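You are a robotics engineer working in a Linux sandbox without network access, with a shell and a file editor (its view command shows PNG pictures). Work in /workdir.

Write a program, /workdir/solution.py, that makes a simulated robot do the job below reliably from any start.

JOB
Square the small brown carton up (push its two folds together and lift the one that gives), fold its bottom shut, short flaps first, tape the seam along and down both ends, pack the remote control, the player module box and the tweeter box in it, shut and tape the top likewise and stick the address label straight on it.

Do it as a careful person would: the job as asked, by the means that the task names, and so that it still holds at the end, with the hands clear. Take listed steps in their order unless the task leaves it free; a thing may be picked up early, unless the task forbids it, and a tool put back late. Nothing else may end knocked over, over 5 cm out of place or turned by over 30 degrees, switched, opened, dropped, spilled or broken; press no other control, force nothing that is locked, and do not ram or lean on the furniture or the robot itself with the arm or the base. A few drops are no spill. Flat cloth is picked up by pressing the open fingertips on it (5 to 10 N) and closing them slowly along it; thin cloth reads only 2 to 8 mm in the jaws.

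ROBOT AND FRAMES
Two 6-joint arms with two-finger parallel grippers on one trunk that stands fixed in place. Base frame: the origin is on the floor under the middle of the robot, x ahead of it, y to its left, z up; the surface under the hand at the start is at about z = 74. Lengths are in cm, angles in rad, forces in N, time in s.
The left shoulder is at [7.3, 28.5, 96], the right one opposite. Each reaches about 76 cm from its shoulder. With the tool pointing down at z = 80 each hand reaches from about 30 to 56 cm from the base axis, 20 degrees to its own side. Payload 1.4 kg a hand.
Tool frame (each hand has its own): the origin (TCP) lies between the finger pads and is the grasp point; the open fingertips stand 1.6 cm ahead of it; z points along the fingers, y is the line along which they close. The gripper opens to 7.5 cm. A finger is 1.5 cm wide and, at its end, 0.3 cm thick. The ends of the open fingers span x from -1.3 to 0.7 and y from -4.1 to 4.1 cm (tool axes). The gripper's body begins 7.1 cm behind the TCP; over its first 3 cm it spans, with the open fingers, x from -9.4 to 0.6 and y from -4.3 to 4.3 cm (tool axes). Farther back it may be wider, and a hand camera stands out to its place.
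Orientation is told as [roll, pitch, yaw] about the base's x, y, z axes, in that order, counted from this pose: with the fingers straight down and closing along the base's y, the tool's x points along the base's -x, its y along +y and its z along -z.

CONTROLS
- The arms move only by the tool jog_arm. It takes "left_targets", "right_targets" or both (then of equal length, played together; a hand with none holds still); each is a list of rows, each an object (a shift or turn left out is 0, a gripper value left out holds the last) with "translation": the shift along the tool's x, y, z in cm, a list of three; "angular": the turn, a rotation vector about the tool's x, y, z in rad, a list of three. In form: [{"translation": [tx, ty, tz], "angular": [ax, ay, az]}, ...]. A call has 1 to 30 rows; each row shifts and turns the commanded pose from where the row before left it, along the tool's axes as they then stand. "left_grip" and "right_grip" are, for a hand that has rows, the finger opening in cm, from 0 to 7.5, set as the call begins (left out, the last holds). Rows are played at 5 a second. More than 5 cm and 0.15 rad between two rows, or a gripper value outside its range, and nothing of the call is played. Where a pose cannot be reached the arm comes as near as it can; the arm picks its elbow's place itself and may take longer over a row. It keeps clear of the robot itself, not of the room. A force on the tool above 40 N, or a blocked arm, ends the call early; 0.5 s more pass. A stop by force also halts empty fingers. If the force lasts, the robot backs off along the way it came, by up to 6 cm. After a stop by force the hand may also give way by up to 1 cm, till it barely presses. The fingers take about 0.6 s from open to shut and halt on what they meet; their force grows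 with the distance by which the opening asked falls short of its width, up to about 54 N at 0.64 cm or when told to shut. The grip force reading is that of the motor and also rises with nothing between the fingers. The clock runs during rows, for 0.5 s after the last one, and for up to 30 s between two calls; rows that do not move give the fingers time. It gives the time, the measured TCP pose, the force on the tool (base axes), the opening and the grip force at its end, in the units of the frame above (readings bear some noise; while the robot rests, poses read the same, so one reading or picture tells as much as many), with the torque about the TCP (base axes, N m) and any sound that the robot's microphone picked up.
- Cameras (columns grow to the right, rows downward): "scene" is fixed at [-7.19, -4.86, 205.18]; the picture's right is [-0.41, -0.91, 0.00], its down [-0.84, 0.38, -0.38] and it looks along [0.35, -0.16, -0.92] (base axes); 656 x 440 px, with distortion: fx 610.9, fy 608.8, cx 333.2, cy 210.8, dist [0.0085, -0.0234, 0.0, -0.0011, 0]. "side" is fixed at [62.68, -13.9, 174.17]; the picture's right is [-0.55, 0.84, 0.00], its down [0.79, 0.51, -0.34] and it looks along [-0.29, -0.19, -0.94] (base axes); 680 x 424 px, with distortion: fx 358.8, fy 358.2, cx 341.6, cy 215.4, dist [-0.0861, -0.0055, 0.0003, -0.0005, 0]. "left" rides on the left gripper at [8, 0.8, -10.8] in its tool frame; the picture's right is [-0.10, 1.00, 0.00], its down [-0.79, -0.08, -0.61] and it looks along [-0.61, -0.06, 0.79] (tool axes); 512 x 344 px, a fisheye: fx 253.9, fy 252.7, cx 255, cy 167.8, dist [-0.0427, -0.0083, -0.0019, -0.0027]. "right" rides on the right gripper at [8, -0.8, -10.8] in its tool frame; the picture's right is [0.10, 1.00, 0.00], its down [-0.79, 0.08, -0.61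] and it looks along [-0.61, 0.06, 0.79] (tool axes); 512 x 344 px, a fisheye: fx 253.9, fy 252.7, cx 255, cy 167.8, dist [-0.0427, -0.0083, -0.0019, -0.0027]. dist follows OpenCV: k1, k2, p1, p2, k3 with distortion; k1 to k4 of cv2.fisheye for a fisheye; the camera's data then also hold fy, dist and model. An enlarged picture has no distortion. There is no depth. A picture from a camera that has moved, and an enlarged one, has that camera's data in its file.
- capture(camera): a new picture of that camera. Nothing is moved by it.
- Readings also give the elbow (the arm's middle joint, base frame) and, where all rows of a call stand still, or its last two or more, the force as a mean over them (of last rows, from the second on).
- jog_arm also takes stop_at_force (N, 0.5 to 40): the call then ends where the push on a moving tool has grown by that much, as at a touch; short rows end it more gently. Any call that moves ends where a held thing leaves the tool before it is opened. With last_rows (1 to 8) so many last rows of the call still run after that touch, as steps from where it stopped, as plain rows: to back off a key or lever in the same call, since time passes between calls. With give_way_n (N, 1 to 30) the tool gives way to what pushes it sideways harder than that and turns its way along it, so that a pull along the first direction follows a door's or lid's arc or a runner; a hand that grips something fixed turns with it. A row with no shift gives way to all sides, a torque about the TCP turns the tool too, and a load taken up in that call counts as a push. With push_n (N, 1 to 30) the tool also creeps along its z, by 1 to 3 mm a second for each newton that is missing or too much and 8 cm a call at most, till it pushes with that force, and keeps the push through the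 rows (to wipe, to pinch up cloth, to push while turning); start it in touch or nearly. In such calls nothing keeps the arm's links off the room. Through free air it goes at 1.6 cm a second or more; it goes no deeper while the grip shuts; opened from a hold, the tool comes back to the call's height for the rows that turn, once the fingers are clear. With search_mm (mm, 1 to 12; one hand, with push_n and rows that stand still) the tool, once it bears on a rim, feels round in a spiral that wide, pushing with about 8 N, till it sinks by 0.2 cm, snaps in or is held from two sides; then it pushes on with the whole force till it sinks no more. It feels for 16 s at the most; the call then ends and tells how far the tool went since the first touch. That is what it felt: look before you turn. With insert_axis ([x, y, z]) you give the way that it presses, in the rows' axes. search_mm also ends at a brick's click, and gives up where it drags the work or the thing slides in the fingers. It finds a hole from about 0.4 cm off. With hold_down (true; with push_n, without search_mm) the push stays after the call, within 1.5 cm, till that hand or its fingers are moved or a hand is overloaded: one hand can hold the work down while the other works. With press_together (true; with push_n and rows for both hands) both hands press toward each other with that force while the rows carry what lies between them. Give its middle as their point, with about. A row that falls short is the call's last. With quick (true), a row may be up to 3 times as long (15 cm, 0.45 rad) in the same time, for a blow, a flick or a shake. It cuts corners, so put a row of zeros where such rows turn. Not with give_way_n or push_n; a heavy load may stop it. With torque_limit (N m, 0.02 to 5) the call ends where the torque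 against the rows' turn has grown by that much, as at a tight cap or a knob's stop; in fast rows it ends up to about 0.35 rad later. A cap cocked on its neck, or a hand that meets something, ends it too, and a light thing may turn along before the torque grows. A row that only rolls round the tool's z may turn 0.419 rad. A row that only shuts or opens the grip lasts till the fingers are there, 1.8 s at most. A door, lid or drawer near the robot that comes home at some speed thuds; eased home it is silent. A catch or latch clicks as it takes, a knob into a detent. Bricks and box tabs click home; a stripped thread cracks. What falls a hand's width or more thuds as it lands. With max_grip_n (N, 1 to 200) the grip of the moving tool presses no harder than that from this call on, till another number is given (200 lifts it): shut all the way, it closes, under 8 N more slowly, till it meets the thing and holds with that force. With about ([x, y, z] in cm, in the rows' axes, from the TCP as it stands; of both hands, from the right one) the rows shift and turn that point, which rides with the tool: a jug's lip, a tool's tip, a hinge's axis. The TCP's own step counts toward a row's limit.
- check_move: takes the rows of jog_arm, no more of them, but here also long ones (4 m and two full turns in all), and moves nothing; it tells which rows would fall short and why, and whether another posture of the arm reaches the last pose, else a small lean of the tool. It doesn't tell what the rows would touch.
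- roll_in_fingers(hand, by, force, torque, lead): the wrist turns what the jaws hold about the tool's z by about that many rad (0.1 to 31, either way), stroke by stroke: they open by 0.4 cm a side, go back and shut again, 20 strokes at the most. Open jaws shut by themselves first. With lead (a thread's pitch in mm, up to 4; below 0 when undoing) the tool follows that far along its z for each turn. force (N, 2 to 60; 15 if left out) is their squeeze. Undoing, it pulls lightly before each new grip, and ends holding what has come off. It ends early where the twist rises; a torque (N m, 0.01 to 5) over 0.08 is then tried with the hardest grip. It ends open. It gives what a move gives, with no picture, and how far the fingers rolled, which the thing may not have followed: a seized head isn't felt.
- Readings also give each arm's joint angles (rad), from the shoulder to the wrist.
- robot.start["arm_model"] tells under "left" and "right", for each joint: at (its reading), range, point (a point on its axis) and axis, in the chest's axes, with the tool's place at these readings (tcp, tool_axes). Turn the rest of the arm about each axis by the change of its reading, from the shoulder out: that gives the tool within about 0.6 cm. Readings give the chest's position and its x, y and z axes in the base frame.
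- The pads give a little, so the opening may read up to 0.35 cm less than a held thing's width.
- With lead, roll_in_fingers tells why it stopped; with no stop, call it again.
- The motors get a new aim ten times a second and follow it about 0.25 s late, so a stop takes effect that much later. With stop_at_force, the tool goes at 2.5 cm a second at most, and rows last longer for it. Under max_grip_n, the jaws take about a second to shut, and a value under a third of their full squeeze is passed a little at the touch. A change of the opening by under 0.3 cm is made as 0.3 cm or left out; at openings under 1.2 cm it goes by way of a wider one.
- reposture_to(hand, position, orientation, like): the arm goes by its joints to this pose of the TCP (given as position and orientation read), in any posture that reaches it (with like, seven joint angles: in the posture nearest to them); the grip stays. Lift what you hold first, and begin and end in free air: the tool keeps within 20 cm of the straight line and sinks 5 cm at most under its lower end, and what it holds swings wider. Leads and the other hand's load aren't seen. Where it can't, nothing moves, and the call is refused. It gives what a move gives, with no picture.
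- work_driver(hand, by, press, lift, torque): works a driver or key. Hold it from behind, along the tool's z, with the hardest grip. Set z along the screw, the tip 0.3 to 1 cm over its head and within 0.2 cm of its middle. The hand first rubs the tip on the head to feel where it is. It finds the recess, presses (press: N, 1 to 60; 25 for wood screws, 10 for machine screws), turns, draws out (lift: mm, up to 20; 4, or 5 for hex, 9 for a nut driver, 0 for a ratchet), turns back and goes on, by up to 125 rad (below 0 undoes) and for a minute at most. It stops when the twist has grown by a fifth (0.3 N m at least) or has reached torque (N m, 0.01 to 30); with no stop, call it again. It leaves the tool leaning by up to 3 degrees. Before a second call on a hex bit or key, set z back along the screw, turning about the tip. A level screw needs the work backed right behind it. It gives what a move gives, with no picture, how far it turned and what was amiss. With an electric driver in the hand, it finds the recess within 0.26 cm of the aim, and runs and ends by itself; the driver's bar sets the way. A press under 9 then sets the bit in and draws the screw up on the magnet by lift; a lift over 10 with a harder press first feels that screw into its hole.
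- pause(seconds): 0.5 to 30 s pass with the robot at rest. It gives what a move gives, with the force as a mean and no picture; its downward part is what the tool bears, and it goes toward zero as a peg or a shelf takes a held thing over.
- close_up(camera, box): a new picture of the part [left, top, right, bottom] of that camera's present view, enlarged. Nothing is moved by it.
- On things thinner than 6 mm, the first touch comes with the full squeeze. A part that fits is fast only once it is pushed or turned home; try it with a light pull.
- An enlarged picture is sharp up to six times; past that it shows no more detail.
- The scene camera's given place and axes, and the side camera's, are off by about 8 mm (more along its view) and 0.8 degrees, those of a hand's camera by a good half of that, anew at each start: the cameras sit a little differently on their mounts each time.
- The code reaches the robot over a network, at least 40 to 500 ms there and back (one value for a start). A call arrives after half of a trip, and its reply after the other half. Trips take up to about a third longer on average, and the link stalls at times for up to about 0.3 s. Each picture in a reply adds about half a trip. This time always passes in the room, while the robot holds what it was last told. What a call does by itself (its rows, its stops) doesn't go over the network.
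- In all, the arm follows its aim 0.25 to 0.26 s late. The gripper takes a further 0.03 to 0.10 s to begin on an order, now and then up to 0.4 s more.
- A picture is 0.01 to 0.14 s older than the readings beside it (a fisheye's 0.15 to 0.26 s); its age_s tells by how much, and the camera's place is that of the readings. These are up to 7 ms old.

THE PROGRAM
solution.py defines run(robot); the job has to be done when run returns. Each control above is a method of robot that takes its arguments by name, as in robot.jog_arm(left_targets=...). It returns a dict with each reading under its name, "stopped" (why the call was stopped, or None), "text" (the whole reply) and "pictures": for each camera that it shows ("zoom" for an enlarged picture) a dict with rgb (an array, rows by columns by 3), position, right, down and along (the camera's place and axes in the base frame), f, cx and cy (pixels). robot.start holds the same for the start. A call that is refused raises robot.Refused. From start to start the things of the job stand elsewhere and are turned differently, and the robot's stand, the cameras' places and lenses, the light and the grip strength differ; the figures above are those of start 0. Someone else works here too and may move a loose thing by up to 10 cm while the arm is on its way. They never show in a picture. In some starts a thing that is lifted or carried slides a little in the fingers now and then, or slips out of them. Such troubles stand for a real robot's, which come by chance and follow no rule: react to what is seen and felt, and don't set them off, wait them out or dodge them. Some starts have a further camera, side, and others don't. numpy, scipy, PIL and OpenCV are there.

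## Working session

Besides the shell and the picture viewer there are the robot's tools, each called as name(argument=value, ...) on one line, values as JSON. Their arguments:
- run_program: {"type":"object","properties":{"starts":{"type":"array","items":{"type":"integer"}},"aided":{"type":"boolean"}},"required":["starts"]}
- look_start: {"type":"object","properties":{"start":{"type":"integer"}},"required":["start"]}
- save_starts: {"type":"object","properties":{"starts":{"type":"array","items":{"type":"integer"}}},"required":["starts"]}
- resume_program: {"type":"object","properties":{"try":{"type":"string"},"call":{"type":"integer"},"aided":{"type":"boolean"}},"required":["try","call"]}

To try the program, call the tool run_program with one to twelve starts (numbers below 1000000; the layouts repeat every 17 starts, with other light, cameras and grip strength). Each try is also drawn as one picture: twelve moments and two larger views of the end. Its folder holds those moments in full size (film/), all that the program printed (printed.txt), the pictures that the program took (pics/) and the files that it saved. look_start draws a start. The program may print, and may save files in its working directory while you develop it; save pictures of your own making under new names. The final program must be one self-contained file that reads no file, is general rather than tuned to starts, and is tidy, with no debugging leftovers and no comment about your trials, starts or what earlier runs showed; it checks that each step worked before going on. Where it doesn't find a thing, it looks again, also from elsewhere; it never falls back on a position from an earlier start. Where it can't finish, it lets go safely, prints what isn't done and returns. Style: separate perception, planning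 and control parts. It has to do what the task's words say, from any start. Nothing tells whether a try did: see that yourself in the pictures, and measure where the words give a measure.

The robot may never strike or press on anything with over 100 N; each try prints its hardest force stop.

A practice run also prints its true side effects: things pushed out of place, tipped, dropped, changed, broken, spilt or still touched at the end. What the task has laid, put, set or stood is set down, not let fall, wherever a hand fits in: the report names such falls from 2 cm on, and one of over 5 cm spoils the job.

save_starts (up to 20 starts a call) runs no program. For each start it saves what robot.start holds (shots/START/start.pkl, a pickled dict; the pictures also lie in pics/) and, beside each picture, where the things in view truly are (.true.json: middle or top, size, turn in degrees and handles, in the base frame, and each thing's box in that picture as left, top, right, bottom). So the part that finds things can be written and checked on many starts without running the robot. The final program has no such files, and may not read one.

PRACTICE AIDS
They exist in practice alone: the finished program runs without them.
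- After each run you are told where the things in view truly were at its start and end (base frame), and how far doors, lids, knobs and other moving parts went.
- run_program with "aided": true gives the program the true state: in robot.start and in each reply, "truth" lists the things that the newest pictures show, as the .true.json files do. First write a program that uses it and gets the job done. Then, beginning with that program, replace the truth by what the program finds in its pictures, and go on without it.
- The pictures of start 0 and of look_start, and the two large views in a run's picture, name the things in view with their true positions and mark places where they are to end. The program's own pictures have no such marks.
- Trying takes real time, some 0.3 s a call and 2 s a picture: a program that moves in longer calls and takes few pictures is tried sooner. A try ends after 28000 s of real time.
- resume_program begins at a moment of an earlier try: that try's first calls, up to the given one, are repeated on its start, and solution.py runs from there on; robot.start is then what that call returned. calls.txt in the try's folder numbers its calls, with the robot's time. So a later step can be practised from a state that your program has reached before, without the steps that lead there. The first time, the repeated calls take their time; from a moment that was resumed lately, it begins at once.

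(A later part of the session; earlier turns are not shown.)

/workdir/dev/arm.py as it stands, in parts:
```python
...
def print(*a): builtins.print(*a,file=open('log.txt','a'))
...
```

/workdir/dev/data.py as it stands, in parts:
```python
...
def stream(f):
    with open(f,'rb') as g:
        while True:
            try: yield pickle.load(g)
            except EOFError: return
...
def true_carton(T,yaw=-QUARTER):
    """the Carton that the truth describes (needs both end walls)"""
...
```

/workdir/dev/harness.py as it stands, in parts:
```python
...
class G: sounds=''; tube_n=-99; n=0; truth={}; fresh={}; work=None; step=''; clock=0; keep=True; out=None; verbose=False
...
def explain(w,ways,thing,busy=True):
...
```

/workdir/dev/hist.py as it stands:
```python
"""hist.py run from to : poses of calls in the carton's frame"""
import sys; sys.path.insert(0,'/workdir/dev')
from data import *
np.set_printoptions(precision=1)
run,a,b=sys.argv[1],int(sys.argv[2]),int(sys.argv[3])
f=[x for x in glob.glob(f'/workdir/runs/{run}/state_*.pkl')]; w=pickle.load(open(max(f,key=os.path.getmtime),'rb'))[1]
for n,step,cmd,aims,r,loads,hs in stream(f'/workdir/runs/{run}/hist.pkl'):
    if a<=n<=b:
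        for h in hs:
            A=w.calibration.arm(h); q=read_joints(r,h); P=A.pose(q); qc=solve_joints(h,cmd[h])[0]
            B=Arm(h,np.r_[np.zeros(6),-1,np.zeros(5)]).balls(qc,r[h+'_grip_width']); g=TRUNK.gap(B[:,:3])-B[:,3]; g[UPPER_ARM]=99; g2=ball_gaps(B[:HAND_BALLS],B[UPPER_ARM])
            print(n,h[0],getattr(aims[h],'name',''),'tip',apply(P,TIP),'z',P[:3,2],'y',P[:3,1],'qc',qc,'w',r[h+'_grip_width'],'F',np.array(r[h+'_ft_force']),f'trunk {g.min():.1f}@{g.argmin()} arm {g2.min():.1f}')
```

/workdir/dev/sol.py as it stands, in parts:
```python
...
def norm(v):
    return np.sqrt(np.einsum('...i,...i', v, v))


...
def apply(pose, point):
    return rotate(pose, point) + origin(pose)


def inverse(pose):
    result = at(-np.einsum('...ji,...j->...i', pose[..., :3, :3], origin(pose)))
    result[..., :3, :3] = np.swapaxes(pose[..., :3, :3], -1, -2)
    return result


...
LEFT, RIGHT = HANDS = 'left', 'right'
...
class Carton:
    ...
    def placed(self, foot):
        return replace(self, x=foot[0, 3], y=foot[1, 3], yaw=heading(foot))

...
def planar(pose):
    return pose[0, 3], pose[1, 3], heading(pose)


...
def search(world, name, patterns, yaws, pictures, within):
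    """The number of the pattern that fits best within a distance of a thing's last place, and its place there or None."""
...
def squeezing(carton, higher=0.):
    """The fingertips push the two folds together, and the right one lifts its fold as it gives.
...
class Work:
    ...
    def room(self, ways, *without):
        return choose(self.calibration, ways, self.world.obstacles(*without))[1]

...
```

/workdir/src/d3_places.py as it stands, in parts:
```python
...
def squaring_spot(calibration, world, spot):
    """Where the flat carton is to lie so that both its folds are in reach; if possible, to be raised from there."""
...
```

```bash
cd /workdir && cat src/d3_places.py && cat > tmp/x.py <<'E'
import sys; sys.path.insert(0,'/workdir/dev')
from harness import *
from data import *
G.out=sys.stdout
for run in ('071_start8','071_start15'):
    n,w,t=pickle.load(open(f'/workdir/runs/{run}/state_square.pkl','rb')); G.work=w
    n0,w0,_=pickle.load(open(f'/workdir/runs/{run}/state_room.pkl','rb'))
    g=squaring_spot(w0.calibration,w0.world,w.spot)
    print(run,'spot',np.array(planar(w.spot))*[1,1,57.3],'goal',np.array(planar(g))*[1,1,57.3],'is',np.array(planar(w.world.carton.foot))*[1,1,57.3],{k[:5]:np.array(planar(p))*[1,1,57.3] for k,p in w.world.places.items()})
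    for c in (w.world.carton,w.world.carton.placed(g)):
        ways=squeezing(c); print(w.room(ways,'carton'),explain(w,ways,'carton',False),[ (k[:5],round(w.room(ways,'carton',k),1)) for k in w.world.places])
E
python3 tmp/x.py
```

```text
# =============================================================================
# Planning: where on the table to work
# =============================================================================

ENOUGH = 2.2
# Where the carton is laid down when it is turned over, from the work spot: as a rule, and where room is scarce.
BEDS = shift(y=3), turn(Z, -.5), turn(Z, -.5) @ shift(-4)
# The strokes that turn the carton end for end: the angle reached, and the walls that are pinched.
HALF_TURN = (.87, 0), (2.27, -1), (np.pi, -2)


def best_place(calibration, candidates, likings, plans, obstacles, enough=ENOUGH, most=500):
    """The candidate with the best sum of its liking and of the least room that the plans for it leave.

    Where a plan is a list, the best of these ways counts.
    """
    best = -np.inf, None, None
    for number in np.argsort(-likings)[:most]:
        room, untried = enough, plans(candidates[number])
        while worth(room) + likings[number] > best[0] + .15 and (plan := next(untried, None)):
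            room = min(room, max(choose(calibration, ways, obstacles)[1] for ways in (plan if isinstance(plan, list) else [plan])))
        if worth(room) + likings[number] > best[0] + .15:
            best = worth(room) + likings[number], candidates[number], room
    if best[1] is None or best[2] < -1.5:
        raise Trouble('there is no place with enough room')
    return best[1]


def work_zone(spot):
    """The part of the table that the carton and the hands need at the work spot."""
    return standing(spot @ shift(y=1), vec(33, 29, 20))


def squaring_zone(carton, goal):
    zone = standing(goal, vec(44, 10, 20))
    for foot in blend(carton.foot, goal, [.33, .67, 1]):
        zone += standing(foot, vec(35, 24.5, 20))
    return zone


def footprint(calibration, ways, numbers):
    """The part of the table that is under the low parts of the hands on these ways, or under what they move."""
    points = []
    for hand, number in numbers.items():
        arm = calibration.arm(hand)
        balls = arm.balls(arm.solve(ways[hand].poses[number])[0], ways[hand].opening)
        points += [balls[balls[..., 2] - balls[..., 3] < TABLE_Z + 6][:, :2], ways[hand].swept[:, :2]]
    cells = 4 * np.unique(np.rint(np.concatenate(points) / 4), axis=0)
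    return Boxes(shift(*cells.T, TABLE_Z + 3), [[7, 7, 8]] * len(cells))


def in_the_way(world, zone, moved=()):
    """The goods that reach into a zone. Those that have been moved out of it may graze it."""
    return [name for name in world.goods() if zone.gap(bulk(name, world.places[name]).rim_points()).min() < .1 - (name in moved)]


def work_spot(calibration, world):
    """Where both hands can turn, shut and tape the carton, and where they can lay it down."""
    def plans(choice):
        spot, bed = choice
        upended = Carton(*planar(spot), upright=True, flaps=SHUT + OPEN)
        for name in BERTHS:
            yield [stowing(replace(upended, flaps=OPEN + SHUT), hand, name) for hand in HANDS]
        yield tipping(upended, bed)
        yield [raising(upended.rolled().placed(bed), spot, hand) for hand in HANDS]
        for shut in (replace(upended, flaps=SHUT + SHUT), upended):
            yield taping(shut)
            yield creasing(shut.folded({NEAR: 0}))
            yield tucking(shut.folded(dict(enumerate(OPEN))))
            yield creasing_far(shut.folded({NEAR: CREASED, FAR: 0}))
            yield closing_far(shut.folded({NEAR: .55, FAR: .8}))
            yield sliding(shut, spot @ turn(Z, .8), 0)
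            yield holding(shut.folded({NEAR: 0, FAR: 0}))
            yield pressing(shut.folded({NEAR: .5}))
        yield truing(replace(upended, flaps=OPEN + OPEN), spot)

    x, y, yaw = grid(span(28, 44, 2), span(-24, 0, 2), np.radians(span(-105, -80, 5)))
    spots, obstacles = on_table(x, y, yaw), world.obstacles('carton', *GOODS)
    rims = apply(spots[:, None], ring(12.5, 13, vec()) + Z)
    inset = world.inset(rims).min(1)
    fits = (inset > 0) & (obstacles.gap(rims).min(1) > 1)
    likings = .2 * np.minimum(inset, 5) - .04 * abs(x - 39) - .02 * abs(y + 12) - 2 * abs(yaw + 1.62)
    likings = likings[fits] - [.3 * len(in_the_way(world, work_zone(spot))) for spot in spots[fits]]
    return best_place(calibration, [(spot, spot @ bed) for bed in BEDS for spot in spots[fits]],
                      np.concatenate([likings - 2.5 * (bed is not BEDS[0]) for bed in BEDS]), plans, obstacles)


def squaring_spot(calibration, world, spot):
    """Where the flat carton is to lie so that both its folds are in reach; if possible, to be raised from there."""
    carton = world.carton

    def plans(choice):
        near, goal = choice
        tube = replace(carton, shear=QUARTER).placed(goal @ shift(-WIDTH / 2))
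        yield squeezing(carton.placed(goal))
        yield [raising(tube, spot, hand) for hand in HANDS] if near else sliding(tube, tube.foot @ shift(5), 0)
        yield bending(replace(carton, shear=.6).placed(goal @ shift(-1.2)))

    along, across, yaw = grid(span(-14, 14, 2), span(-6, 8, 2), np.radians(span(-40, 10, 10)))
    goals, obstacles = spot @ turn(Z, yaw) @ shift(along, across), world.obstacles('carton', *GOODS)
    rims = np.array([passing(carton.boxes().rim_points(), carton.foot, blend(carton.foot, goal, [1, .67, .33])) for goal in goals])
    fits = (world.inset(rims).min(1) > -3) & (obstacles.gap(rims).min(1) > 1)
    likings = -.04 * np.hypot(along - 7, across) - 1.2 * abs(yaw)
    likings = likings[fits] - [.3 * len(in_the_way(world, squaring_zone(carton, goal) + work_zone(spot))) for goal in goals[fits]]
    return best_place(calibration, list(product((True, False), goals[fits])), np.r_[likings, likings - 3], plans, obstacles)[1]


def raising_spot(calibration, world, spot):
    """From where a hand can raise the lying carton; if possible, from where it is."""
    carton, obstacles = world.carton, world.obstacles('carton', *GOODS)

    def plans(goal):
        yield [raising(carton.placed(goal), spot, hand) for hand in HANDS]
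        if goal is not goals[0]:
            yield sliding(carton, goal, 0, obstacles)

    along, across, yaw = grid(span(-8, 8, 2), span(-3, 7, 2), np.radians(span(-30, 10, 10)))
    goals = [carton.foot, *spot @ turn(Z, yaw) @ shift(along, across)]
    likings = np.r_[.5, -.04 * np.hypot(along, across - 3) - 1.2 * abs(yaw)]
    return best_place(calibration, goals, likings, plans, obstacles, 1)


def siding(calibration, world, name, zone, taker):
    """A hand that can move a thing out of a zone, and a place for it; with a taker, one for that hand to grasp it at."""
    place, obstacles = world.places[name], world.obstacles(name)
    rooms = {hand: choose(calibration, carrying(hand, name, place, place), obstacles)[1] for hand in HANDS}
    hands = [hand for hand in HANDS if rooms[hand] >= min(max(rooms.values()), 1)]

    def plans(choice):
        if taker:
            yield grasping(choice[1], taker, name)
        yield carrying(choice[0], name, place, choice[1])

    step = 2 if taker else 3
    goals = on_table(*grid(span(21, 69, step), span(-54, 42, step), span(0, 2.6, .52)))
    rims = passing(bulk(name, place).rim_points(), footing(name, place), [goals])
    room = np.minimum(np.minimum((obstacles + TRUNK).gap(rims), world.inset(rims) + .5), zone.gap(rims) + 1.5).min(1)
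    if taker:
        room[calibration.arm(taker).solve(goals[:, None] @ packing_grip(name, symmetries(name)))[1].max(1) < .5] = 0
    goals, room = goals[room > 2], room[room > 2]
    likings = np.concatenate([.5 * np.minimum(room, 5) - .01 * distance(place, goals)[0]
                              - .1 * abs(norm((origin(goals) - SHOULDER[hand])[:, :2]) - 40) for hand in hands])
    return best_place(calibration, list(product(hands, goals)), likings, plans, obstacles, min(max(rooms.values()), ENOUGH))


def gun_stand(calibration, world, zone, place):
    """Where the gun can be slid to from a place, so that the hand can take it the way that taping needs."""
    def plans(goal):
        yield taking_gun(goal)
        yield shifting_gun(place, goal)

    x, y, yaw = grid(span(-12, 16, 4), span(-16, 12, 4), span(-2, 2, .25))
    goals = shift(x, y) @ place @ at(HUB) @ turn(Z, yaw) @ at(-HUB)
    rims, obstacles = passing(bulk(GUN, place).rim_points(), place, [goals]), world.obstacles(GUN)
    fits = np.minimum((obstacles + TRUNK).gap(rims), world.inset(rims)).min(1) > 1
    likings = -.04 * np.hypot(x, y) - .4 * abs(yaw) - .5 * (np.hypot(x, y) + abs(yaw) > 0) - 5 * (zone.gap(rims).min(1) < 1)
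    return best_place(calibration, goals[fits], likings[fits], plans, obstacles)


def righting_place(calibration, world):
    """Where the fallen gun can be tipped over; else where it can be dragged for that, or at least into more room."""
    place, obstacles = world.places[GUN], world.obstacles(GUN)

    def plans(choice):
        kind, goal = choice
        if kind == 1:
            yield righting(goal, righted(goal, footing(GUN, goal)))
        yield righting(place, goal)

    x, y, yaw = grid(span(-15, 15, 5), span(-15, 15, 5), span(-2.4, 2.4, .4))
    feet = shift(x, y) @ footing(GUN, place) @ turn(Z, yaw)
    goals, kinds = np.concatenate([righted(place, feet), *[feet @ inverse(footing(GUN, place)) @ place] * 2]), np.repeat(range(3), len(feet))
    rims = passing(bulk(GUN, place).rim_points(), place, [goals])
    room = np.minimum((obstacles + TRUNK).gap(rims), world.inset(rims) - 1).min(1)
    likings = (.4 * np.minimum(room, 8) - np.tile(.04 * np.hypot(x, y) + .3 * abs(yaw), 3) - 4 * kinds
               - .2 * (kinds == 2) * abs(norm((origin(goals) - SHOULDER[RIGHT])[:, :2]) - 40))
    return best_place(calibration, list(zip(kinds[room > .5], goals[room > .5])), likings[room > .5], plans, obstacles, 1, 1500)[1]


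def label_hold(calibration, world):
    """Where the carton is to stand, which hand is to take the label and how, and the half of the lid for it."""
    carton = world.carton

    def plans(choice):
        spot, grip, half = choice
        yield peeling(world.places['label'], *grip, carton.placed(spot).boxes())
        yield labelling(carton.placed(spot), *grip, half)

    spots = [carton.foot] + [spot for spot in carton.foot @ shift([0, -9, 9, -9, 9], [-7, 0, 0, -6, -6])
                             if world.inset(origin(spot)) > 12
                             and choose(calibration, sliding(carton, spot, 0), world.obstacles('carton'))[1] > 1]
    choices = list(product(spots, product(HANDS, (-QUARTER, QUARTER), span(-.6, .6, .2)), (-1, 1)))
    likings = np.array([-3 * abs(skew) - 2 * (spot is not spots[0]) for spot, (_, _, skew), _ in choices])
    return best_place(calibration, choices, likings, plans, world.obstacles('label', 'carton'))
071_start8 spot [ 36. -18. -95.] goal [  33.3  -19.  -115. ] is [  32.5  -20.3 -116.6] {'leafl': array([  36.2,  -53.2, -127.3]), 'tape ': array([  6.1, -53.5, -17.9]), 'label': array([ 56.1, -11.1, -27.7]), 'remot': array([ 44.1,   9.2, -28.4]), 'playe': array([ 59.6, -29.9,   0.2]), 'tweet': array([ 36.2,   5.9, -29.2])}
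-1.493245124816894 r:self:pinch4@30 [('leafl', np.float64(-1.5)), ('tape ', np.float64(-1.5)), ('label', np.float64(-1.5)), ('remot', np.float64(-1.5)), ('playe', np.float64(-1.5)), ('tweet', np.float64(-1.5))]
0.8702651023864747 r:self:pinch3@30 [('leafl', np.float64(0.9)), ('tape ', np.float64(0.9)), ('label', np.float64(0.9)), ('remot', np.float64(0.9)), ('playe', np.float64(0.9)), ('tweet', np.float64(0.9))]
071_start15 spot [ 34. -24. -85.] goal [ 31.1 -11.7 -95. ] is [ 30.4 -12.9 -97.8] {'leafl': array([  25.5,  -51.7, -138.4]), 'tape ': array([ -5.6, -53. ,  -9.5]), 'label': array([ 49.6, -10.8, -51.7]), 'remot': array([ 56.3, -41.2, -59.9]), 'playe': array([ 41.8,  12.1, -61.1]), 'tweet': array([ 57.7, -30.5, 177.5])}
-1.091161775588989 r:obst:lower1@32 [('leafl', np.float64(2.1)), ('tape ', np.float64(-1.1)), ('label', np.float64(-1.1)), ('remot', np.float64(-1.1)), ('playe', np.float64(-1.1)), ('tweet', np.float64(-1.1))]
-0.004496955871581942 r:self:lower1@30 [('leafl', np.float64(2.2)), ('tape ', np.float64(-0.0)), ('label', np.float64(-0.0)), ('remot', np.float64(-0.0)), ('playe', np.float64(-0.0)), ('tweet', np.float64(-0.0))]
```

```bash
cd /workdir && sed -n 1,45p src/g5_pack.py; grep -n "^def stowing" -B22 -A32 src/d2_plans.py | cut -d- -f2-; grep -n "^def shows_packed" -A14 src/c5_things.py | cut -d- -f2-; grep -n "^BERTHS" -B2 -A4 src/*.py | cut -d: -f2-; grep -n "^GOODS" -A4 src/b_models.py;  grep -n "^def dragging" -A22 src/d2_plans.py | cut -d- -f2-
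```

```text
# =============================================================================
# The job: packing and labelling
# =============================================================================

def is_packed(work, name):
    pictures = work.peer(origin(work.world.carton.middle), Z)
    work.sight('carton', pictures)
    return shows_packed(work.world.carton, name, pictures)


def pack(work, name):
    arms, world = work.arms, work.world
    world.carton = read_flaps(world, work.judge())
    centre(work)
    for flaps in (LONG_FLAPS, SHORT_FLAPS):
        spread(work, flaps)
    if not work.glance(name) and is_packed(work, name):
        del world.places[name]
        return
    work.look(name)
    stows = {hand: work.room(stowing(world.carton, hand, name), 'carton') for hand in HANDS}
    grasps = {hand: work.room(grasping(world.places[name], hand, name), *GOODS) for hand in HANDS}
    hand = max(HANDS, key=lambda hand: (min(stows[hand], .5), grasps[hand]))
    if grasps[hand] < .3:
        set_aside(work, name, taker=hand)
    pick_up(work, hand, name, partial(grasping, hand=hand, name=name))
    held = arms.loads[hand].pose
    stages = work.approach('carton', partial(stowing, hand=hand, name=name))
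    if has_slid(work.regard(hand), held):
        raise Trouble(f'the {name} slides in the fingers')
    if not arms.lower(hand, stages['lower'][hand]) or not arms.holds(hand):
        arms.move({hand: [raised(arms.pose(hand), 2), *stages['ready'][hand]]}, .4)
        raise Trouble(f'the {name} does not go into the carton')
    work.play(stages, set_down=.3)
    world.lost.add(name)
    work.release(hand, world.carton.foot, arms.opening(hand) + .9)
    work.play(stages, leave=.5)
    if not is_packed(work, name):
        raise Trouble(f'the {name} does not show in the carton')
    del world.places[name]


def take_label(work, hand, roll, skew):

def packing_grip(name, yaw=0.):
    """A grip near one end and with the camera raised, in which the hand fits into the carton."""
    return goods_grip(name, yaw, -.3, short=max(GOODS[name][0][0] / 2 - 3.5, .8))


def grasping(place, hand, name):
    """The hand takes a thing to pack it."""
    return {hand: taking(name, 0, footing(name, place) @ packing_grip(name, symmetries(name)))}


def carrying(hand, name, place, goal):
    """The hand takes a thing, at a slant if need be, and sets it down elsewhere."""
    yaw, tilt, lean, short, end = grid(symmetries(name), span(-.2, 1, .15), [-.15, 0, .15], [0, GOODS[name][0][0] / 4], [0, np.pi])
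    grips, drops = (footing(name, pose) @ goods_grip(name, yaw + turned, tilt, lean, short) for pose, turned in ((place, 0), (goal, end)))
    return {hand: taking(name, -abs(tilt) - 8 * abs(lean) - .3 * short, grips, set_down=[raised(drops, 6), drops])}


# How far across the carton and how high in it each thing goes, in the order of packing.
BERTHS = {'remote control': vec(0, -2.6, 0), 'player module box': vec(0, 2.6, .5), 'tweeter box': vec(0, -2.5, 1.9)}


445:def stowing(carton, hand, name):
    """The hand lowers a thing through the middle of the mouth, and leans to reach its berth at one side.

    Once its body is past the one short flap, it makes way for the camera.
    """
    grip, (_, across, height) = packing_grip(name), BERTHS[name] + 2 * CARD * Z
    middle = FLAP / 2 * (np.sin(carton.flaps[NEAR]) - np.sin(carton.flaps[FAR]))

    def inside(up, share=1.):
        along = np.interp(height + up + grip[2, 3], [4.5, 6.5], [-3.2, -4.5])
        lean = share * (across + .8) / 18
        return (carton.foot @ shift(0, middle + share * (across - middle), height + up + 2 * abs(lean)) @ turn(X, lean)
                @ turn(Z, [0, np.pi]) @ shift(along - grip[0, 3]) @ grip)

    way = [inside(19 - height, 0), inside(5, 0), inside(3.5, .5), inside(1.7)]
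    return {hand: Ways(GOODS[name][0][1], 0, carton.boxes(), slack=np.full(HAND_BALLS - 1, 2.), ready=way[:1], lower=way[1:],
                       set_down=[pushing(inside(0), -1.5 * Z)], leave=way[::-1])}


def label_grip(slope, roll, skew):
    """The tool's pose, in the label's frame, with the jaws above and below its free end."""
    return shift(-LABEL_HOLD) @ posture(skew, QUARTER - slope) @ turn(Z, roll)


def peeling(place, hand, roll, skew, avoid=Boxes()):
    """The hand pinches the label's free end and draws it off the feeder."""
    slope = span(.25, .55, .1)

    def grip(back=0., up=0.):
        return place @ shift(-back, 0, LABEL_Z + .6 + up) @ label_grip(slope, roll, skew)

    return {hand: Ways(3, -5 * abs(slope - .45), avoid, ready=[grip(5, 1)], reach=[grip()], peel=[grip(8), grip(9, 3)])}

174:def shows_packed(carton, name, pictures):
    """Whether a good part of a thing's colour shows inside the open carton."""
    points = apply(carton.foot, patch(LENGTH - 1, WIDTH - 1, 3 * Z))
    return any(likeness(pick(picture.colours, picture.project(points[picture.shows(points, carton.boxes())])), GOODS[name][1]).sum() > 36
               for picture in pictures)


def fit_label(world, expected, droop, pictures, calibration):
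    """The label's pose near an expected one, or None. It hangs down from its free end by about this droop, which is left out."""
    def varied(along, across, yaw, pitch=0.):
        return expected @ shift(-LABEL_HOLD) @ turn(Z, yaw) @ turn(Y, pitch) @ shift(LABEL_HOLD + along, across)

    for picture in pictures:
        picture.loads = {}
    estimate = fit(Model(lambda *values: standing(varied(*values), LABEL), 'white'), pictures,
src/d2_plans.py-440-
src/d2_plans.py-441-# How far across the carton and how high in it each thing goes, in the order of packing.
442:BERTHS = {'remote control': vec(0, -2.6, 0), 'player module box': vec(0, 2.6, .5), 'tweeter box': vec(0, -2.5, 1.9)}
src/d2_plans.py-443-
src/d2_plans.py-444-

src/d2_plans.py-446-    """The hand lowers a thing through the middle of the mouth, and leans to reach its berth at one side.
254:GOODS = {'remote control': (vec(12.5, 4.2, 1.9), 'grey'),
255-         'player module box': (vec(10.5, 4.2, 2.8), 'green'),
256-         'tweeter box': (vec(5.6, 5.2, 3.6), 'blue')}
257-
258-
16:def dragging(carton, goal, hands=HANDS):
    """A fingertip of each hand presses on the flat carton and slides it. One alone cannot turn it."""
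    feet = blend(carton.foot, goal, [0, .33, .67, 1])
    along, across, tilt, lean = grid([0, 5, 9, 13], [-8, 0, 8], span(0, .75, .25), [0, .35])
    liking = -abs(along - 10 * (len(hands) - 1)) / 6 - abs(across) / 14 - tilt - lean
    ways = {}
    for hand in hands:
        postures = posture(bearing(hand, origin(goal)), tilt, SIDE[hand] * lean)
        poses = [touch(apply(foot, vec(SIDE[hand] * along, across, 1)), Z, postures) for foot in feet]
        ways[hand] = Ways(0, liking, ready=[raised(poses[0], 6)], press=[poses[0]],
                          drag=[pushing(pose, -6 * Z) for pose in poses], leave=[poses[-1], raised(poses[-1], 5)])
    return ways


def lower_wall(carton):
    """The middle of the long wall that a lying carton rests on."""
    return carton.foot @ shift(-WIDTH / 2 * np.cos(carton.shear))


def squeezing(carton, higher=0.):
    """The fingertips push the two folds together, and the right one lifts its fold as it gives.

    A push opens the tube only between its two layers. So each hand leans outward and
```

```bash
cd /workdir && cat > dev/thing.py <<'E'
"""thing.py run name a b [carton]: true track of a thing, when it changes"""
import sys; sys.path.insert(0,'/workdir/dev')
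from data import *
np.set_printoptions(precision=1,suppress=True)
run,name,a,b=sys.argv[1],sys.argv[2],int(sys.argv[3]),int(sys.argv[4]); last=None; T=dict(stream(f'/workdir/runs/{run}/truth.pkl')); A={}
for n,step,cmd,aims,r,loads,hs in stream(f'/workdir/runs/{run}/hist.pkl'):
    A.update(T[n]); t=[v for k,v in T[n].items() if name in k]
    if not t or not a<=n<=b: continue
    v=np.r_[t[0]['centre'],t[0].get('yaw',t[0].get('now',0))]; ex=''
    if len(sys.argv)>5:
        c=true_carton(A,-1.6); v[:3]=apply(inverse(c.foot),v[:3]); v[3]-=np.degrees(c.yaw); ex=np.degrees(c.flaps[:4]).round()
    if last is None or norm((v-last)*[1,1,1,.1])>.25: print(n,*[h[0]+':'+getattr(aims[h],'name','') for h in hs],v,ex); last=v
E
python3 dev/thing.py 071_start6 tweeter 660 730 c; python3 dev/thing.py 071_start6 remote 530 730 c;python3 dev/thing.py 071_start6 player 610 730 c; python3 dev/thing.py 071_start15 'address' 0 300
```

```text
663 r:ready [-20.1  -2.8   1.8  37.7] [ 1.  5.  0. -0.]
670 r:lift [-20.8  -3.3   7.5  37.7] [ 1.  5.  0. -0.]
672 r: [-23.4   5.3  20.3 -77.3] [ 1.  5.  0. -0.]
673 r: [ -4.8   0.7  20.7 187.7] [ 1.  5.  0. -0.]
674 r: [ -3.5  -0.   20.5 180.7] [ 1.  5.  0. -0.]
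680 r: [ -3.5   0.3  18.9 180.7] [ 1.  5.  0. -0.]
681 r: [ -3.5   0.3  17.  180.7] [ 1.  5.  0. -0.]
682 r: [ -3.5   0.3  15.1 180.7] [ 1.  5.  0. -0.]
683 r: [ -3.5   0.3  13.2 180.7] [ 1.  5.  0. -0.]
684 r: [ -3.6   0.4  11.3 180.7] [ 1.  5.  0. -0.]
685 r: [ -3.6   0.4   9.4 180.7] [ 1.  5.  0. -0.]
686 r: [ -3.5  -0.9   8.  180.7] [ 1.  5.  0. -0.]
687 r: [ -3.7  -1.3   7.3 180.7] [ 1.  5.  0. -0.]
689 r: [ -3.8  -1.6   6.3 180.7] [ 1.  5.  0. -0.]
690 r:leave [ -3.6   0.1  21.  180.2] [ 1.  5.  0. -0.]
691 r: [  2.8  -0.6  21.9 177.2] [ 1.  5.  0. -0.]
706 l: r: [ 12.5  -0.6  17.6 259.2] [ 1.  6.  0. -0.]
711 l:lower r:lower [ 12.3   0.3  14.9 261.8] [ 1. 14.  0.  6.]
712 l: r: [ 11.4   0.3  14.6 263.6] [ 1. 26.  0. 24.]
713 l: r: [ 10.2   0.3  14.  263.6] [ 1. 39.  0. 44.]
716 l: r: [  9.3   0.8  12.  -81.5] [  1.  65.   0. 120.]
717 l: r: [  9.5   0.8  12.  277.5] [  1.  63.   0. 127.]
719 r:leave [ 11.3   0.6  15.7 -80.2] [  1.  34.   0. 113.]
726 l:leave [ 11.7   1.5  15.7 -78.2] [ 1. 34.  0. 68.]
727 r:leave [ 14.3   0.3  24.8 -78.2] [ 1. 34.  0. 68.]
532 r: [ -2.4   0.3  18.1 -89.8] [ 1.  5.  0. -0.]
533 r: [ -2.4   0.3  16.2 -89.8] [ 1.  5.  0. -0.]
534 r: [ -2.4   0.2  14.2 -89.8] [ 1.  5.  0. -0.]
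535 r: [ -2.4   0.2  12.4 -89.8] [ 1.  5.  0. -0.]
536 r: [ -2.4   0.3  10.5 -89.8] [ 1.  5.  0. -0.]
537 r: [ -2.4   0.2   8.6 -89.8] [ 1.  5.  0. -0.]
538 r: [ -2.4   0.2   6.7 -89.8] [ 1.  5.  0. -0.]
539 r: [ -1.9  -1.    5.3 -89.8] [ 1.  5.  0. -0.]
540 r: [ -1.5  -1.4   4.5 -89.8] [ 1.  5.  0. -0.]
541 r: [ -1.   -1.4   4.4 -87. ] [ 1.  5.  0. -0.]
542 r:set_down [ -0.7   0.3   3.5 -85.9] [ 1.  5.  0. -0.]
543 r: [ -0.6   0.5   2.  -85.6] [ 1.  5. -1. -0.]
544 r:leave [ -0.6   0.6   1.7 274.7] [ 1.  5.  0. -0.]
610 r: [-2.8  0.1 12.1 -0.3] [ 1.  5.  0. -0.]
611 r: [-2.8  0.3 10.  -0.3] [ 1.  5.  0. -0.]
612 r: [-2.8  0.2  7.8 -0.3] [ 1.  5.  0. -0.]
613 r: [-2.8  1.4  6.6 -0.3] [ 1.  5.  0. -0.]
614 r: [-2.4  2.6  4.9 -0.3] [ 1.  5.  0. -0.]
615 r:set_down [-2.2  2.5  4.4 -0.3] [ 1.  5.  0. -0.]
616 r: [-2.1  2.3  4.  -0.3] [ 1.  5.  0. -0.]
689 r: [-2.3  3.1  4.   0.7] [ 1.  5.  0. -0.]
690 r:leave [-2.1  5.5  2.8  0.2] [ 1.  5.  0. -0.]
3 l: [  49.8  -10.9   81.5 -142. ] 
194 l:leave r:leave [  54.   -12.3   83.6 -112. ] 
199 l: [  53.6  -13.3   81.5 -112. ] 
```

```bash
cd /workdir && python3 dev/hist.py 071_start6 686 706 | cut -d' ' -f1-3 > /tmp/a; python3 dev/hist.py 071_start6 686 706 | grep -o " w [0-9.]*" | paste /tmp/a - | tr '\n' ';'; echo; head -5 dev/touch.py; python3 dev/near.py 071_start6 540 541 542 543; python3 dev/near.py 071_start4 541 543; python3 dev/near.py 071_start10 553;  python3 dev/near.py 071_start31 565; for s in 1 4 10 11 12 5 17 31; do n=$(grep "== pack2" runs/071_start$s/log.txt | cut -d' ' -f1); m=$(grep "== seal3" runs/071_start$s/log.txt | cut -d' ' -f1); echo "st $s"; python3 dev/thing.py 071_start$s remote $((n-9)) $m c | tail -4 | cut -c1-45 | tr '\n' ';'; python3 dev/thing.py 071_start$s player $n $m c | tail -1| cut -c1-45 |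 tr '\n' ';'; python3 dev/thing.py 071_start$s tweeter $n $m c | tail -2| cut -c1-45 | tr '\n' ';'; echo; done; grep -n "^class Arm\b" -B32 -A42 src/b_models.py | cut -d- -f2- | grep -n "" | sed -n 1,80p | cut -d: -f2-
```

```text
686 r 	 w 5.15;687 r 	 w 5.15;688 r set_down	 w 5.19;689 r 	 w 6.2;690 r leave	 w 6.2;691 r 	 w 6.2;706 l 	 w 0.0;706 r 	 w 6.01;
"""touch.py run calls...: arm balls nearest to the true carton's parts, in its frame"""
import sys; sys.path.insert(0,'/workdir/dev')
from data import *
import harness
np.set_printoptions(precision=1,suppress=True)
540 r  carton:f13 1.3 carton:h26 0.6 carton:w27 1.8 carton:c30 1.7 carton:a31 -0.7 other@30 27.7 q [-0.   0.5  2.1  0.6 -0.3  1.6]
541 r  carton:f11 1.7 carton:h26 0.4 carton:w27 1.6 carton:c30 1.6 carton:a31 -0.8 other@30 27.9 q [-0.   0.5  2.1  0.6 -0.3  1.6]
542 r set_down table:f1 2.5 carton:f12 1.2 carton:h26 0.2 carton:w27 0.9 carton:c30 0.9 carton:a31 -1.1 other@30 28.0 q [-0.   0.5  2.1  0.5 -0.3  1.6]
543 r  table:f1 2.6 carton:f12 0.8 carton:h26 0.3 carton:w27 0.9 carton:c30 1.0 carton:a31 -1.1 other@30 28.0 q [-0.   0.5  2.1  0.5 -0.3  1.6]
541 r  carton:f13 1.0 carton:h26 0.9 carton:w27 2.2 carton:c30 1.8 carton:a31 -0.6 other@30 39.6 q [ 0.   0.5  2.   0.7 -0.3  1.5]
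543 r set_down table:f1 2.7 carton:f12 1.5 carton:h26 0.4 carton:w27 1.2 carton:c30 1.2 carton:a31 -1.1 other@30 40.5 q [ 0.   0.6  2.   0.5 -0.3  1.5]
553 r set_down table:f0 2.3 carton:f0 1.6 carton:h26 0.7 carton:w27 0.9 carton:c30 1.1 carton:a31 -1.1 other@41 18.4 q [ 0.4  0.6  1.9  0.5 -0.3  2. ]
565 r set_down table:f1 2.5 carton:f1 1.8 carton:h26 1.1 carton:w27 1.5 carton:c30 0.8 carton:a31 -1.1 other@30 22.6 q [ 0.2  0.6  2.   0.5 -0.3  2. ]
st 1
618 r: [ -0.6  -2.1   3.9 271.9] [ 0.  1.  0.;619 r:set_down [ -1.1  -0.4   3.2 270.9] [ 0.;620 r: [ -1.1  -0.4   2.  271.6] [ 0.  1. -1.;621 r:leave [ -0.9  -1.1   1.7 274.9] [ 0.  1;690 r: [  1.8   3.3   3.  180.9] [ 0.  1. -2.;745 r:set_down [ 2.9 -1.7  5.1 -0.1] [ 0.  1.;746 r: [ 2.9 -2.   4.4  1.9] [ 0.  1. -1. -3.;
st 4
544 r: [ -0.7  -0.    2.  273.4] [ 1.  1. -1.;545 r:leave [ -0.7   0.2   1.7 273.7] [ 1.  1;614 r: [ -0.7   0.1   1.7 -86.3] [ 1.  1. -1.;684 r:set_down [ -0.8   0.    1.7 274.6] [ 1.;615 r:leave [ -2.7   5.2   2.8 178.7] [ 1.  1;685 r: [-3.8 -2.2  4.4  0.7] [ 0.  1. -1. -0.;686 r:leave [-3.8 -3.5  3.8  3.7] [ 0.  1. -1;
st 10
554 r: [ -1.2  -0.6   2.  272.4] [ 1.  1. -1.;555 r:leave [ -1.   -1.    1.7 -85.6] [ 1.  1;624 r:set_down [ -1.1  -0.7   2.2 -85.6] [ 1.;625 r: [ -1.1  -0.9   1.7 -86.5] [ 1.  1. -1.;625 r: [-2.2  3.4  2.1  4.5] [ 1.  1. -1. -0.;701 r:set_down [ -3.6  -2.3   4.7 271.5] [ 1.;702 r: [ -3.7  -2.1   4.4 271.5] [-0.  1. -1.;
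st 11
542 r: [-1.2 -2.   3.9 90.9] [ 0.  1.  1. -0.;543 r:set_down [-1.4 -0.3  3.3 89.9] [ 0.  1.;544 r: [-1.4 -0.2  1.9 89.9] [ 0.  1. -1. -0.;617 r: [-1.4 -0.4  1.7 90.2] [ 0.  1. -1. -0.;618 r:leave [-2.1  5.1  2.8 -0.8] [ 0.  1. -1;693 r:set_down [-3.6 -2.1  4.8 90. ] [ 0.  1.;694 r: [-3.7 -2.   4.4 90.1] [ 0.  1. -1. -0.;
st 12
542 r: [ -1.1  -2.    4.1 270.9] [ 1.  2.  0.;543 r:set_down [ -1.3  -0.2   3.5 270.9] [ 1.;544 r: [ -1.3  -0.1   2.  270.6] [ 1.  2. -1.;545 r:leave [ -1.2  -0.4   1.7 -86.1] [ 1.  2;692 r: [-2.1  3.7  3.   5.1] [ 0.  2. -1. -0.;691 r:set_down [-3.7 -2.2  4.8 91. ] [ 1.  2.;692 r: [-3.6 -2.1  4.4 92.1] [ 0.  2. -1. -0.;
st 5
525 r: [-0.8 -2.   4.1 89.8] [ 0. -0.  1. -0.;526 r:set_down [-0.9 -0.3  3.5 90.1] [ 0. -0.;527 r: [-0.9 -0.1  2.  89.8] [ 0. -0. -1. -0.;528 r:leave [-0.9 -0.   1.7 89.8] [ 0. -0. -1;601 r:leave [ -2.3   5.    2.8 177.8] [ 0. -0;679 r: [-3.6 -2.4  4.4  1. ] [ 0. -0. -1. -0.;680 r:leave [-3.5 -4.7  3.3  2. ] [ 0. -0. -1;
st 17
917 r: [-1.8 -1.6  4.2 89.9] [ 1.  0.  0. -0.;919 r:set_down [-2.1  0.4  3.4 90.2] [ 1.  0.;920 r: [-2.2  0.5  2.1 91.5] [ 1.  0. -1. -0.;921 r:leave [-2.2  0.7  1.7 91.5] [ 1.  0. -1;1140 r:leave [ -2.5   2.4   4.  180.8] [ 1.  ;1139 r: [-4.  -1.6  6.9 -1.5] [ 1.  0. -1. -0;1140 r:leave [-3.6 -5.   3.3  1.8] [ 1.  0. -;
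st 31
564 r: [ -1.5  -2.    4.2 270.5] [ 1.  0.  0.;565 r:set_down [ -1.6  -0.1   3.5 270.8] [ 1.;566 r: [ -1.6  -0.    2.1 270.5] [ 1.  0. -1.;567 r:leave [ -1.7  -0.1   1.7 271.8] [ 1.  0;709 r: [ -2.2   3.7   3.1 183.8] [ 0.  0. -1.;708 r:set_down [-4.  -2.1  4.7 90.4] [ 1.  0.;709 r: [-4.1 -2.1  4.4 90.8] [ 0.  0. -1. -0.;
    swing = np.arctan2(wrist[..., 1], wrist[..., 0])
    axes = turn(Z, -swing) @ pose
    pitch = wrap(np.arctan2(axes[..., 0, 2], axes[..., 2, 2]) - 2.35) + 2.35
    out = norm(wrist[..., :2]) - 2 - 7.4 * np.sin(pitch)
    rise = wrist[..., 2] - 7.4 * np.cos(pitch)
    length = np.hypot(out, rise)
    bend = np.arccos(np.clip((length ** 2 - upper ** 2 - fore ** 2) / (2 * upper * fore), -1, 1))
    shoulder = np.arctan2(out, rise) - np.arctan2(fore * np.sin(bend), upper + fore * np.cos(bend))
    joints = np.stack([swing, shoulder, bend + crook, pitch - shoulder - bend - crook,
                       -np.arcsin(np.clip(axes[..., 1, 2], -1, 1)), np.arctan2(axes[..., 1, 0], axes[..., 1, 1])], -1)
    return joints, np.minimum(upper + fore - length, norm(wrist[..., :2]) - 6)


def wrench_at(pose, point, force):
    """The force and the torque (N cm) about the TCP for a force at a point of the tool."""
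    torque = np.cross(rotate(pose, point), force)
    return np.concatenate([np.broadcast_to(force, torque.shape), torque], -1)


def deflection(hand, joints, wrench):
    """How far the joints give when the tool exerts a wrench."""
    poses = np.stack(link_poses(hand, joints), -3)
    force, torque = wrench[..., None, :3], wrench[..., None, 3:]
    moments = np.cross(origin(poses[..., 6:, :, :]) - origin(poses[..., :6, :, :]), force) + torque
    return (rotate(poses[..., :6, :, :], JOINT_AXES) * moments).sum(-1) / JOINT_STIFFNESS


def place_balls(pose, balls):
    centres = balls[..., :3] @ np.swapaxes(pose[..., :3, :3], -1, -2) + origin(pose)[..., None, :]
    return np.concatenate([centres, np.broadcast_to(balls[..., 3:], centres.shape[:-1] + (1,))], -1)


98:class Arm:
    """An arm as it truly is. Joint angles are those that its motors read.

    Its errors are six joint offsets, its sag, and the shift and tilt of its foot.
    """
    # The readings are zeroed so that, in this posture, the joint offsets do not displace the TCP.
    ZEROED = np.array([0, .3, 1.9, np.pi - 2.2, 0, 0])

    def __init__(self, hand, errors):
        self.hand, self.errors = hand, errors
        read, true = origin(tool_pose(hand, np.array([self.ZEROED, self.ZEROED + self._offsets(self.ZEROED)])))
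        self.foot = at(read) @ twist(np.r_[errors[7:12], 0]) @ at(-true)

    def _offsets(self, joints):
        weight = wrench_at(tool_pose(self.hand, joints), HAND_BALANCE, -HAND_WEIGHT * Z)
        return self.errors[:6] + (1 + self.errors[6]) * FLEX * deflection(self.hand, joints, weight)

    def pose(self, joints):
        return self.foot @ tool_pose(self.hand, joints + self._offsets(joints))

    def solve(self, pose):
        """The joint angles for a tool pose, and the least room to a limit (negative: out of reach)."""
        joints, room = solve_joints(self.hand, inverse(self.foot) @ pose)
        joints = joints - self._offsets(joints)
        return joints, np.minimum(room, CM_PER_RAD * np.minimum(joints - JOINT_LOW, JOINT_HIGH - joints).min(-1))

    def balls(self, joints, opening, load=None, lead=0.):
        """Balls that cover the arm, from the fingertips to the upper arm, and then those of its load.

        Each is given twice: where it is, and where the robot reckons it to be by a command that leads the joints.
        """
        finger = FINGER_BALLS + [0, opening / 2, 0, 0]
        fingers = np.stack([finger, finger * [1, -1, 1, 1]], 1).reshape(-1, 4)
        parts = [(6, fingers), (6, GRIPPER_BALLS), *LINK_BALLS.items()] + ([] if load is None else [(6, load)])
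        true = [self.foot @ pose for pose in link_poses(self.hand, joints + self._offsets(joints))]
        return np.concatenate([np.concatenate([place_balls(poses[link], balls) for link, balls in parts], -2)
                               for poses in (true, link_poses(self.hand, joints + lead))], -1)


def ball_gaps(some, others):
    """For each of some balls, the distance to the nearest of the others."""
    a, b = np.float32(some[..., :3] - vec(30, 0, 90)), np.float32(others[..., :3] - vec(30, 0, 90))
    square = (a * a).sum(-1)[..., None] + (b * b).sum(-1)[..., None, :] - 2 * a @ np.swapaxes(b, -1, -2)
```

```bash
cd /workdir && grep -n "^def creasing(" -A62 src/d2_plans.py | cut -d- -f2-; head -12 dev/trace.py; python3 dev/trace.py 071_start10 207 228 | cut -c1-150
```

```text
255:def creasing(carton):
    """The left hand pinches the near flap's corner from the side and turns the flap in over the short ones.

    It bears down as if on the carton's middle, which keeps that from tipping. Then it mirrors the push on the far flap.
    """
    lean, flip = grid(span(1.2, 1.6, .1), [0, np.pi])

    def corner(angle, force=vec(), point=-6 * X, back=0.):
        flap = carton.hinges()[NEAR] @ turn(X, -max(angle, carton.flaps[NEAR]))
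        pose = flap @ shift(-8.6, 0, 5.2) @ posture(0, lean) @ turn(Z, flip) @ shift(z=-back)
        return pushing(pose, rotate(carton.foot, force), apply(inverse(pose) @ carton.top, point))

    mirrored = shift(y=-WIDTH / 2) @ turn(X, -CREASING_ANGLES) @ at(CREASING_PLACE * [-1, 1, 1])
    return {LEFT: Ways(4.5, -lean, ready=[corner(-1, back=5.5)], reach=[corner(-1)],
                       start=[corner(.26, -2 * Z), corner(.52, -3 * Z), corner(.75, -4 * Z)], finish=[corner(CREASED, -4 * Z)],
                       brace=[corner(CREASED, rotate(push, Y), origin(push)) for push in mirrored],
                       back=[corner(.8), corner(.58)], leave=[corner(.58, back=5)])}


def far_postures(carton, place):
    """Postures in which the right fingertips can push on this place of the far flap, as their angles, and the liking for them."""
    yaw, tilt, lean = grid(span(.7, 2.3, .4), span(-.5, .5, .2), span(.3, .9, .2))
    fingers = place_balls(on_flap(carton, FAR, .3, posture(yaw, tilt, lean), place).pose, np.vstack([FINGER_BALLS[3:], GRIPPER_BALLS]))
    crowded = np.maximum(fingers[..., 3] - carton.folded({FAR: .3}).boxes().gap(fingers[..., :3]), 0).max(1)
    return yaw, tilt, lean, -abs(lean - .6) - 2 * tilt - 2 * crowded


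def creasing_far(carton):
    """The right fingertips fold the far flap in, straight across from where the left hand holds the near one."""
    *angles, liking = far_postures(carton, CREASING_PLACE)

    def far(angle, force=0., off=0.):
        return on_flap(carton, FAR, max(angle, carton.flaps[FAR]), posture(*angles), CREASING_PLACE + off * Y, force)

    return {RIGHT: Ways(0, liking, carton.boxes().without(4 + FAR, 4 + LEFT_END, 4 + RIGHT_END), ready=[far(-1, off=2.5)], touch=[far(-1)],
                        fold=[far(angle, 1) for angle in CREASING_ANGLES], leave=[far(1), far(.75, off=2.5)])}


def closing_far(carton):
    """The right fingertips push the far flap flat, while the left ones push back low on the near flap."""
    start, resting = carton.flaps[FAR], carton.flaps[NEAR]
    backed = max(resting + .25, .8)
    steep = 6.5 * vec(0, np.cos(backed + .22), -np.sin(backed + .22))
    angles = np.linspace(min(start + .2, 1.3), QUARTER + .06, 6)
    place = vec(-.5, 0, 4.8)
    yaw, tilt, lean, liking = far_postures(carton, place)

    def far(angle, force=0., off=0.):
        return on_flap(carton, FAR, angle, posture(yaw, tilt, lean), place + off * Y, force)

    def near(angle, force=0., off=0.):
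        return on_flap(carton, NEAR, angle, posture(yaw - .7, tilt + .5, .3 - lean), vec(0, off, 3.7 if backed < 1 else 2.5), force)

    return {LEFT: Ways(0, -abs(lean - .7) - abs(tilt), carton.folded({NEAR: backed}).boxes(), slack=CLOSE_SLACK,
                       ready=[near(resting, off=3)], touch=[near(resting), pushing(near(backed).pose, rotate(carton.foot, steep))],
                       fold=[near(backed, np.cos(angle) / np.cos(min(backed, .9))) for angle in angles],
                       leave=[near(resting, off=3)] * 2),
            RIGHT: Ways(0, liking, carton.boxes().without(4 + FAR, 4 + LEFT_END, 4 + RIGHT_END),
                        ready=[far(start, off=2.5)], touch=[far(start), far(start, .75 * steep[1])],
                        fold=[far(angle, 1) for angle in angles],
                        leave=[far(QUARTER), raised(far(QUARTER).pose, 3) @ shift(z=-5)])}


"""trace.py run a b: true carton and fingertips (in the frame of the carton's top at call a) after each move"""
import sys; sys.path.insert(0,'/workdir/dev')
from data import *
run,a,b=sys.argv[1],int(sys.argv[2]),int(sys.argv[3])
fits=[f for f in stream(f'/workdir/runs/{run}/fits.pkl')]; f=([f for f in fits if f[0]<=a] or fits[:1])[-1]; cal=f[6]; yaw=f[7].yaw
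T=dict(stream(f'/workdir/runs/{run}/truth.pkl')); S={}; I=None; v=lambda x,p=1:'['+' '.join(f'{y:.{p}f}' for y in x)+']'; last=''
for n,step,cmd,aims,r,loads,hs in stream(f'/workdir/runs/{run}/hist.pkl'):
    S.update(T.get(n,{})); fresh='C right wall' in T.get(n,{}) and 'C left wall' in T[n]
    if n>b: break
    if n<a or 'C left wall' not in S or 'C right wall' not in S: continue
    c=true_carton(T[n] if fresh else S,yaw)
    if I is None: I=inverse(c.top if c.upright else c.foot); y0=c.yaw; print('carton',v([c.x,c.y,np.degrees(c.yaw)]))
carton [39.8 -12.1 -91.4]
207  [0.0 0.0] 0 s91 [60 88 27 87] l[-7.0 -2.9 2.4]5N r[-7.5 5.6 4.5]5N
208  [0.0 -0.1] 0 s91 [60 88 29 87] l[-7.0 -2.9 2.3]5N r[-7.6 5.4 4.5]5N
209  [0.0 -0.1] 0 s91 [61 88 37 87] l[-7.0 -2.9 2.3]6N r[-7.6 4.9 4.1]6N
210  [0.0 -0.1] 0 s91 [61 88 39 87] l[-7.0 -2.9 2.4]6N r[-7.6 4.6 4.1]6N
211  " l[-7.0 -3.0 2.5]7N r[-7.6 4.7 4.1]7N
212  [0.0 -0.1] 0 s91 [61 88 41 87] l[-7.1 -3.0 2.5]8N r[-7.6 4.6 4.1]8N
213  [0.0 -0.1] 0 s90 [61 88 44 88] l[-7.1 -3.0 2.4]9N r[-7.6 4.5 4.0]9N
214  [0.0 -0.2] 0 s90 [61 88 44 88] l[-7.0 -3.1 2.6]10N r[-7.7 4.7 3.7]10N
215  [0.0 -0.3] 0 s90 [62 88 44 88] l[-7.1 -3.2 2.6]11N r[-7.8 4.7 3.7]11N
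216  [0.0 -0.3] 0 s90 [62 88 45 88] l[-7.1 -3.2 2.6]12N r[-7.8 4.7 3.7]12N
217  " l[-7.1 -3.2 2.6]12N r[-7.8 4.7 3.7]12N
218  [0.0 -0.8] 0 s90 [64 88 47 88] l[-7.1 -3.5 2.6]12N r[-7.7 5.1 2.5]12N
219  " l[-7.1 -3.5 2.6]12N r[-7.7 5.1 2.5]12N
220  " l[-7.1 -3.5 2.6]12N r[-7.7 5.1 2.5]12N
221  " l[-7.1 -3.5 2.6]12N r[-7.7 5.1 2.5]12N
222 leave [0.0 -0.0] 0 s89 [33 84 24 86] l[-7.1 -4.5 4.0] r[-7.5 6.0 5.7]
223 back [0.1 -0.0] 0 s89 [33 84 24 85] l[-7.0 -4.4 4.1]
224 leave " l[-11.6 -3.1 5.6]
```

```bash
cd /workdir && grep -n "^def on_flap" -A12 src/d2_plans.py | cut -d- -f2-; grep -n "^CREAS" src/d2_plans.py; cat > tmp/far2.py <<'E'
import sys; sys.path.insert(0,'/workdir/dev')
from data import *
import subprocess,re
for d in sorted(glob.glob('/workdir/runs/%s_start*'%sys.argv[1])):
    run=d.split('/')[-1]; H=list(stream(d+'/hist.pkl'))
    for i,(n,step,cmd,aims,r,loads,hs) in enumerate(H):
        if LEFT in hs and getattr(aims[LEFT],'name','')=='back' and step.startswith('seal'):
            j=max(k for k in range(i) if getattr(H[k][3][RIGHT],'name','')=='touch' and RIGHT in H[k][6])
            o=subprocess.run(['python3','dev/trace.py',run,str(H[j][0]),str(n)],capture_output=True,text=True).stdout.splitlines()
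            seq=[(m[1],m[2]) for l in o if (m:=re.search(r's\d+ \[\d+ \d+ (\d+) \d+\].*r\[.*\](\d+)N',l))]
            P=H[j][3][RIGHT].pose
            print(run[9:],step[-1],n,o[1].split(' s')[1].split(' l[')[0].split(' r[')[0],P[:3,2].round(1),' '.join(a+'/'+f for a,f in seq[1::2]))
E
python3 tmp/far2.py 071
```

```text
193:def on_flap(carton, flap, angle, postures, place, force=0., point=TIP):
    """A fingertip on a flap at this angle. Its place is along the hinge, off the flap's face, and up the flap."""
    face = carton.hinges()[flap] @ turn(X, -angle)
    normal = rotate(face, -Y)
    pose = touch(apply(face, place * [1, -1, 1]) + CARD / 2 * normal, normal, attitude(carton.foot) @ postures, point)
    return pushing(pose, -force * normal, point)


def spreading(carton, flaps):
    """From inside, a fingertip of each hand bends one of two opposite flaps outward, so far that it springs back upright."""
    yaw, tilt, lean = grid(span(-.8, .8, .4), span(-.3, .6, .15), [0, .3, .6])
    ways = {}
    for (hand, side), flap in zip(SIDE.items(), flaps):
252:CREASED, CREASING_PLACE, CREASING_ANGLES = 1.05, vec(7.5, 0, 5.2), span(.2, 1.45, .25)
1 1 233 89 [59 87 1 88] [ 0.1  0.4 -0.9] 15/5 21/6 58/7 84/7
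1 1 234 89 [59 87 1 88] [ 0.1  0.4 -0.9] 15/5 21/6 58/7 84/7Traceback (most recent call last):
  File "/workdir/tmp/far2.py", line 12, in <module>
    print(run[9:],step[-1],n,o[1].split(' s')[1].split(' l[')[0].split(' r[')[0],P[:3,2].round(1),' '.join(a+'/'+f for a,f in seq[1::2]))
                             ~~~~~~~~~~~~~~~~^^^
IndexError: list index out of range
```

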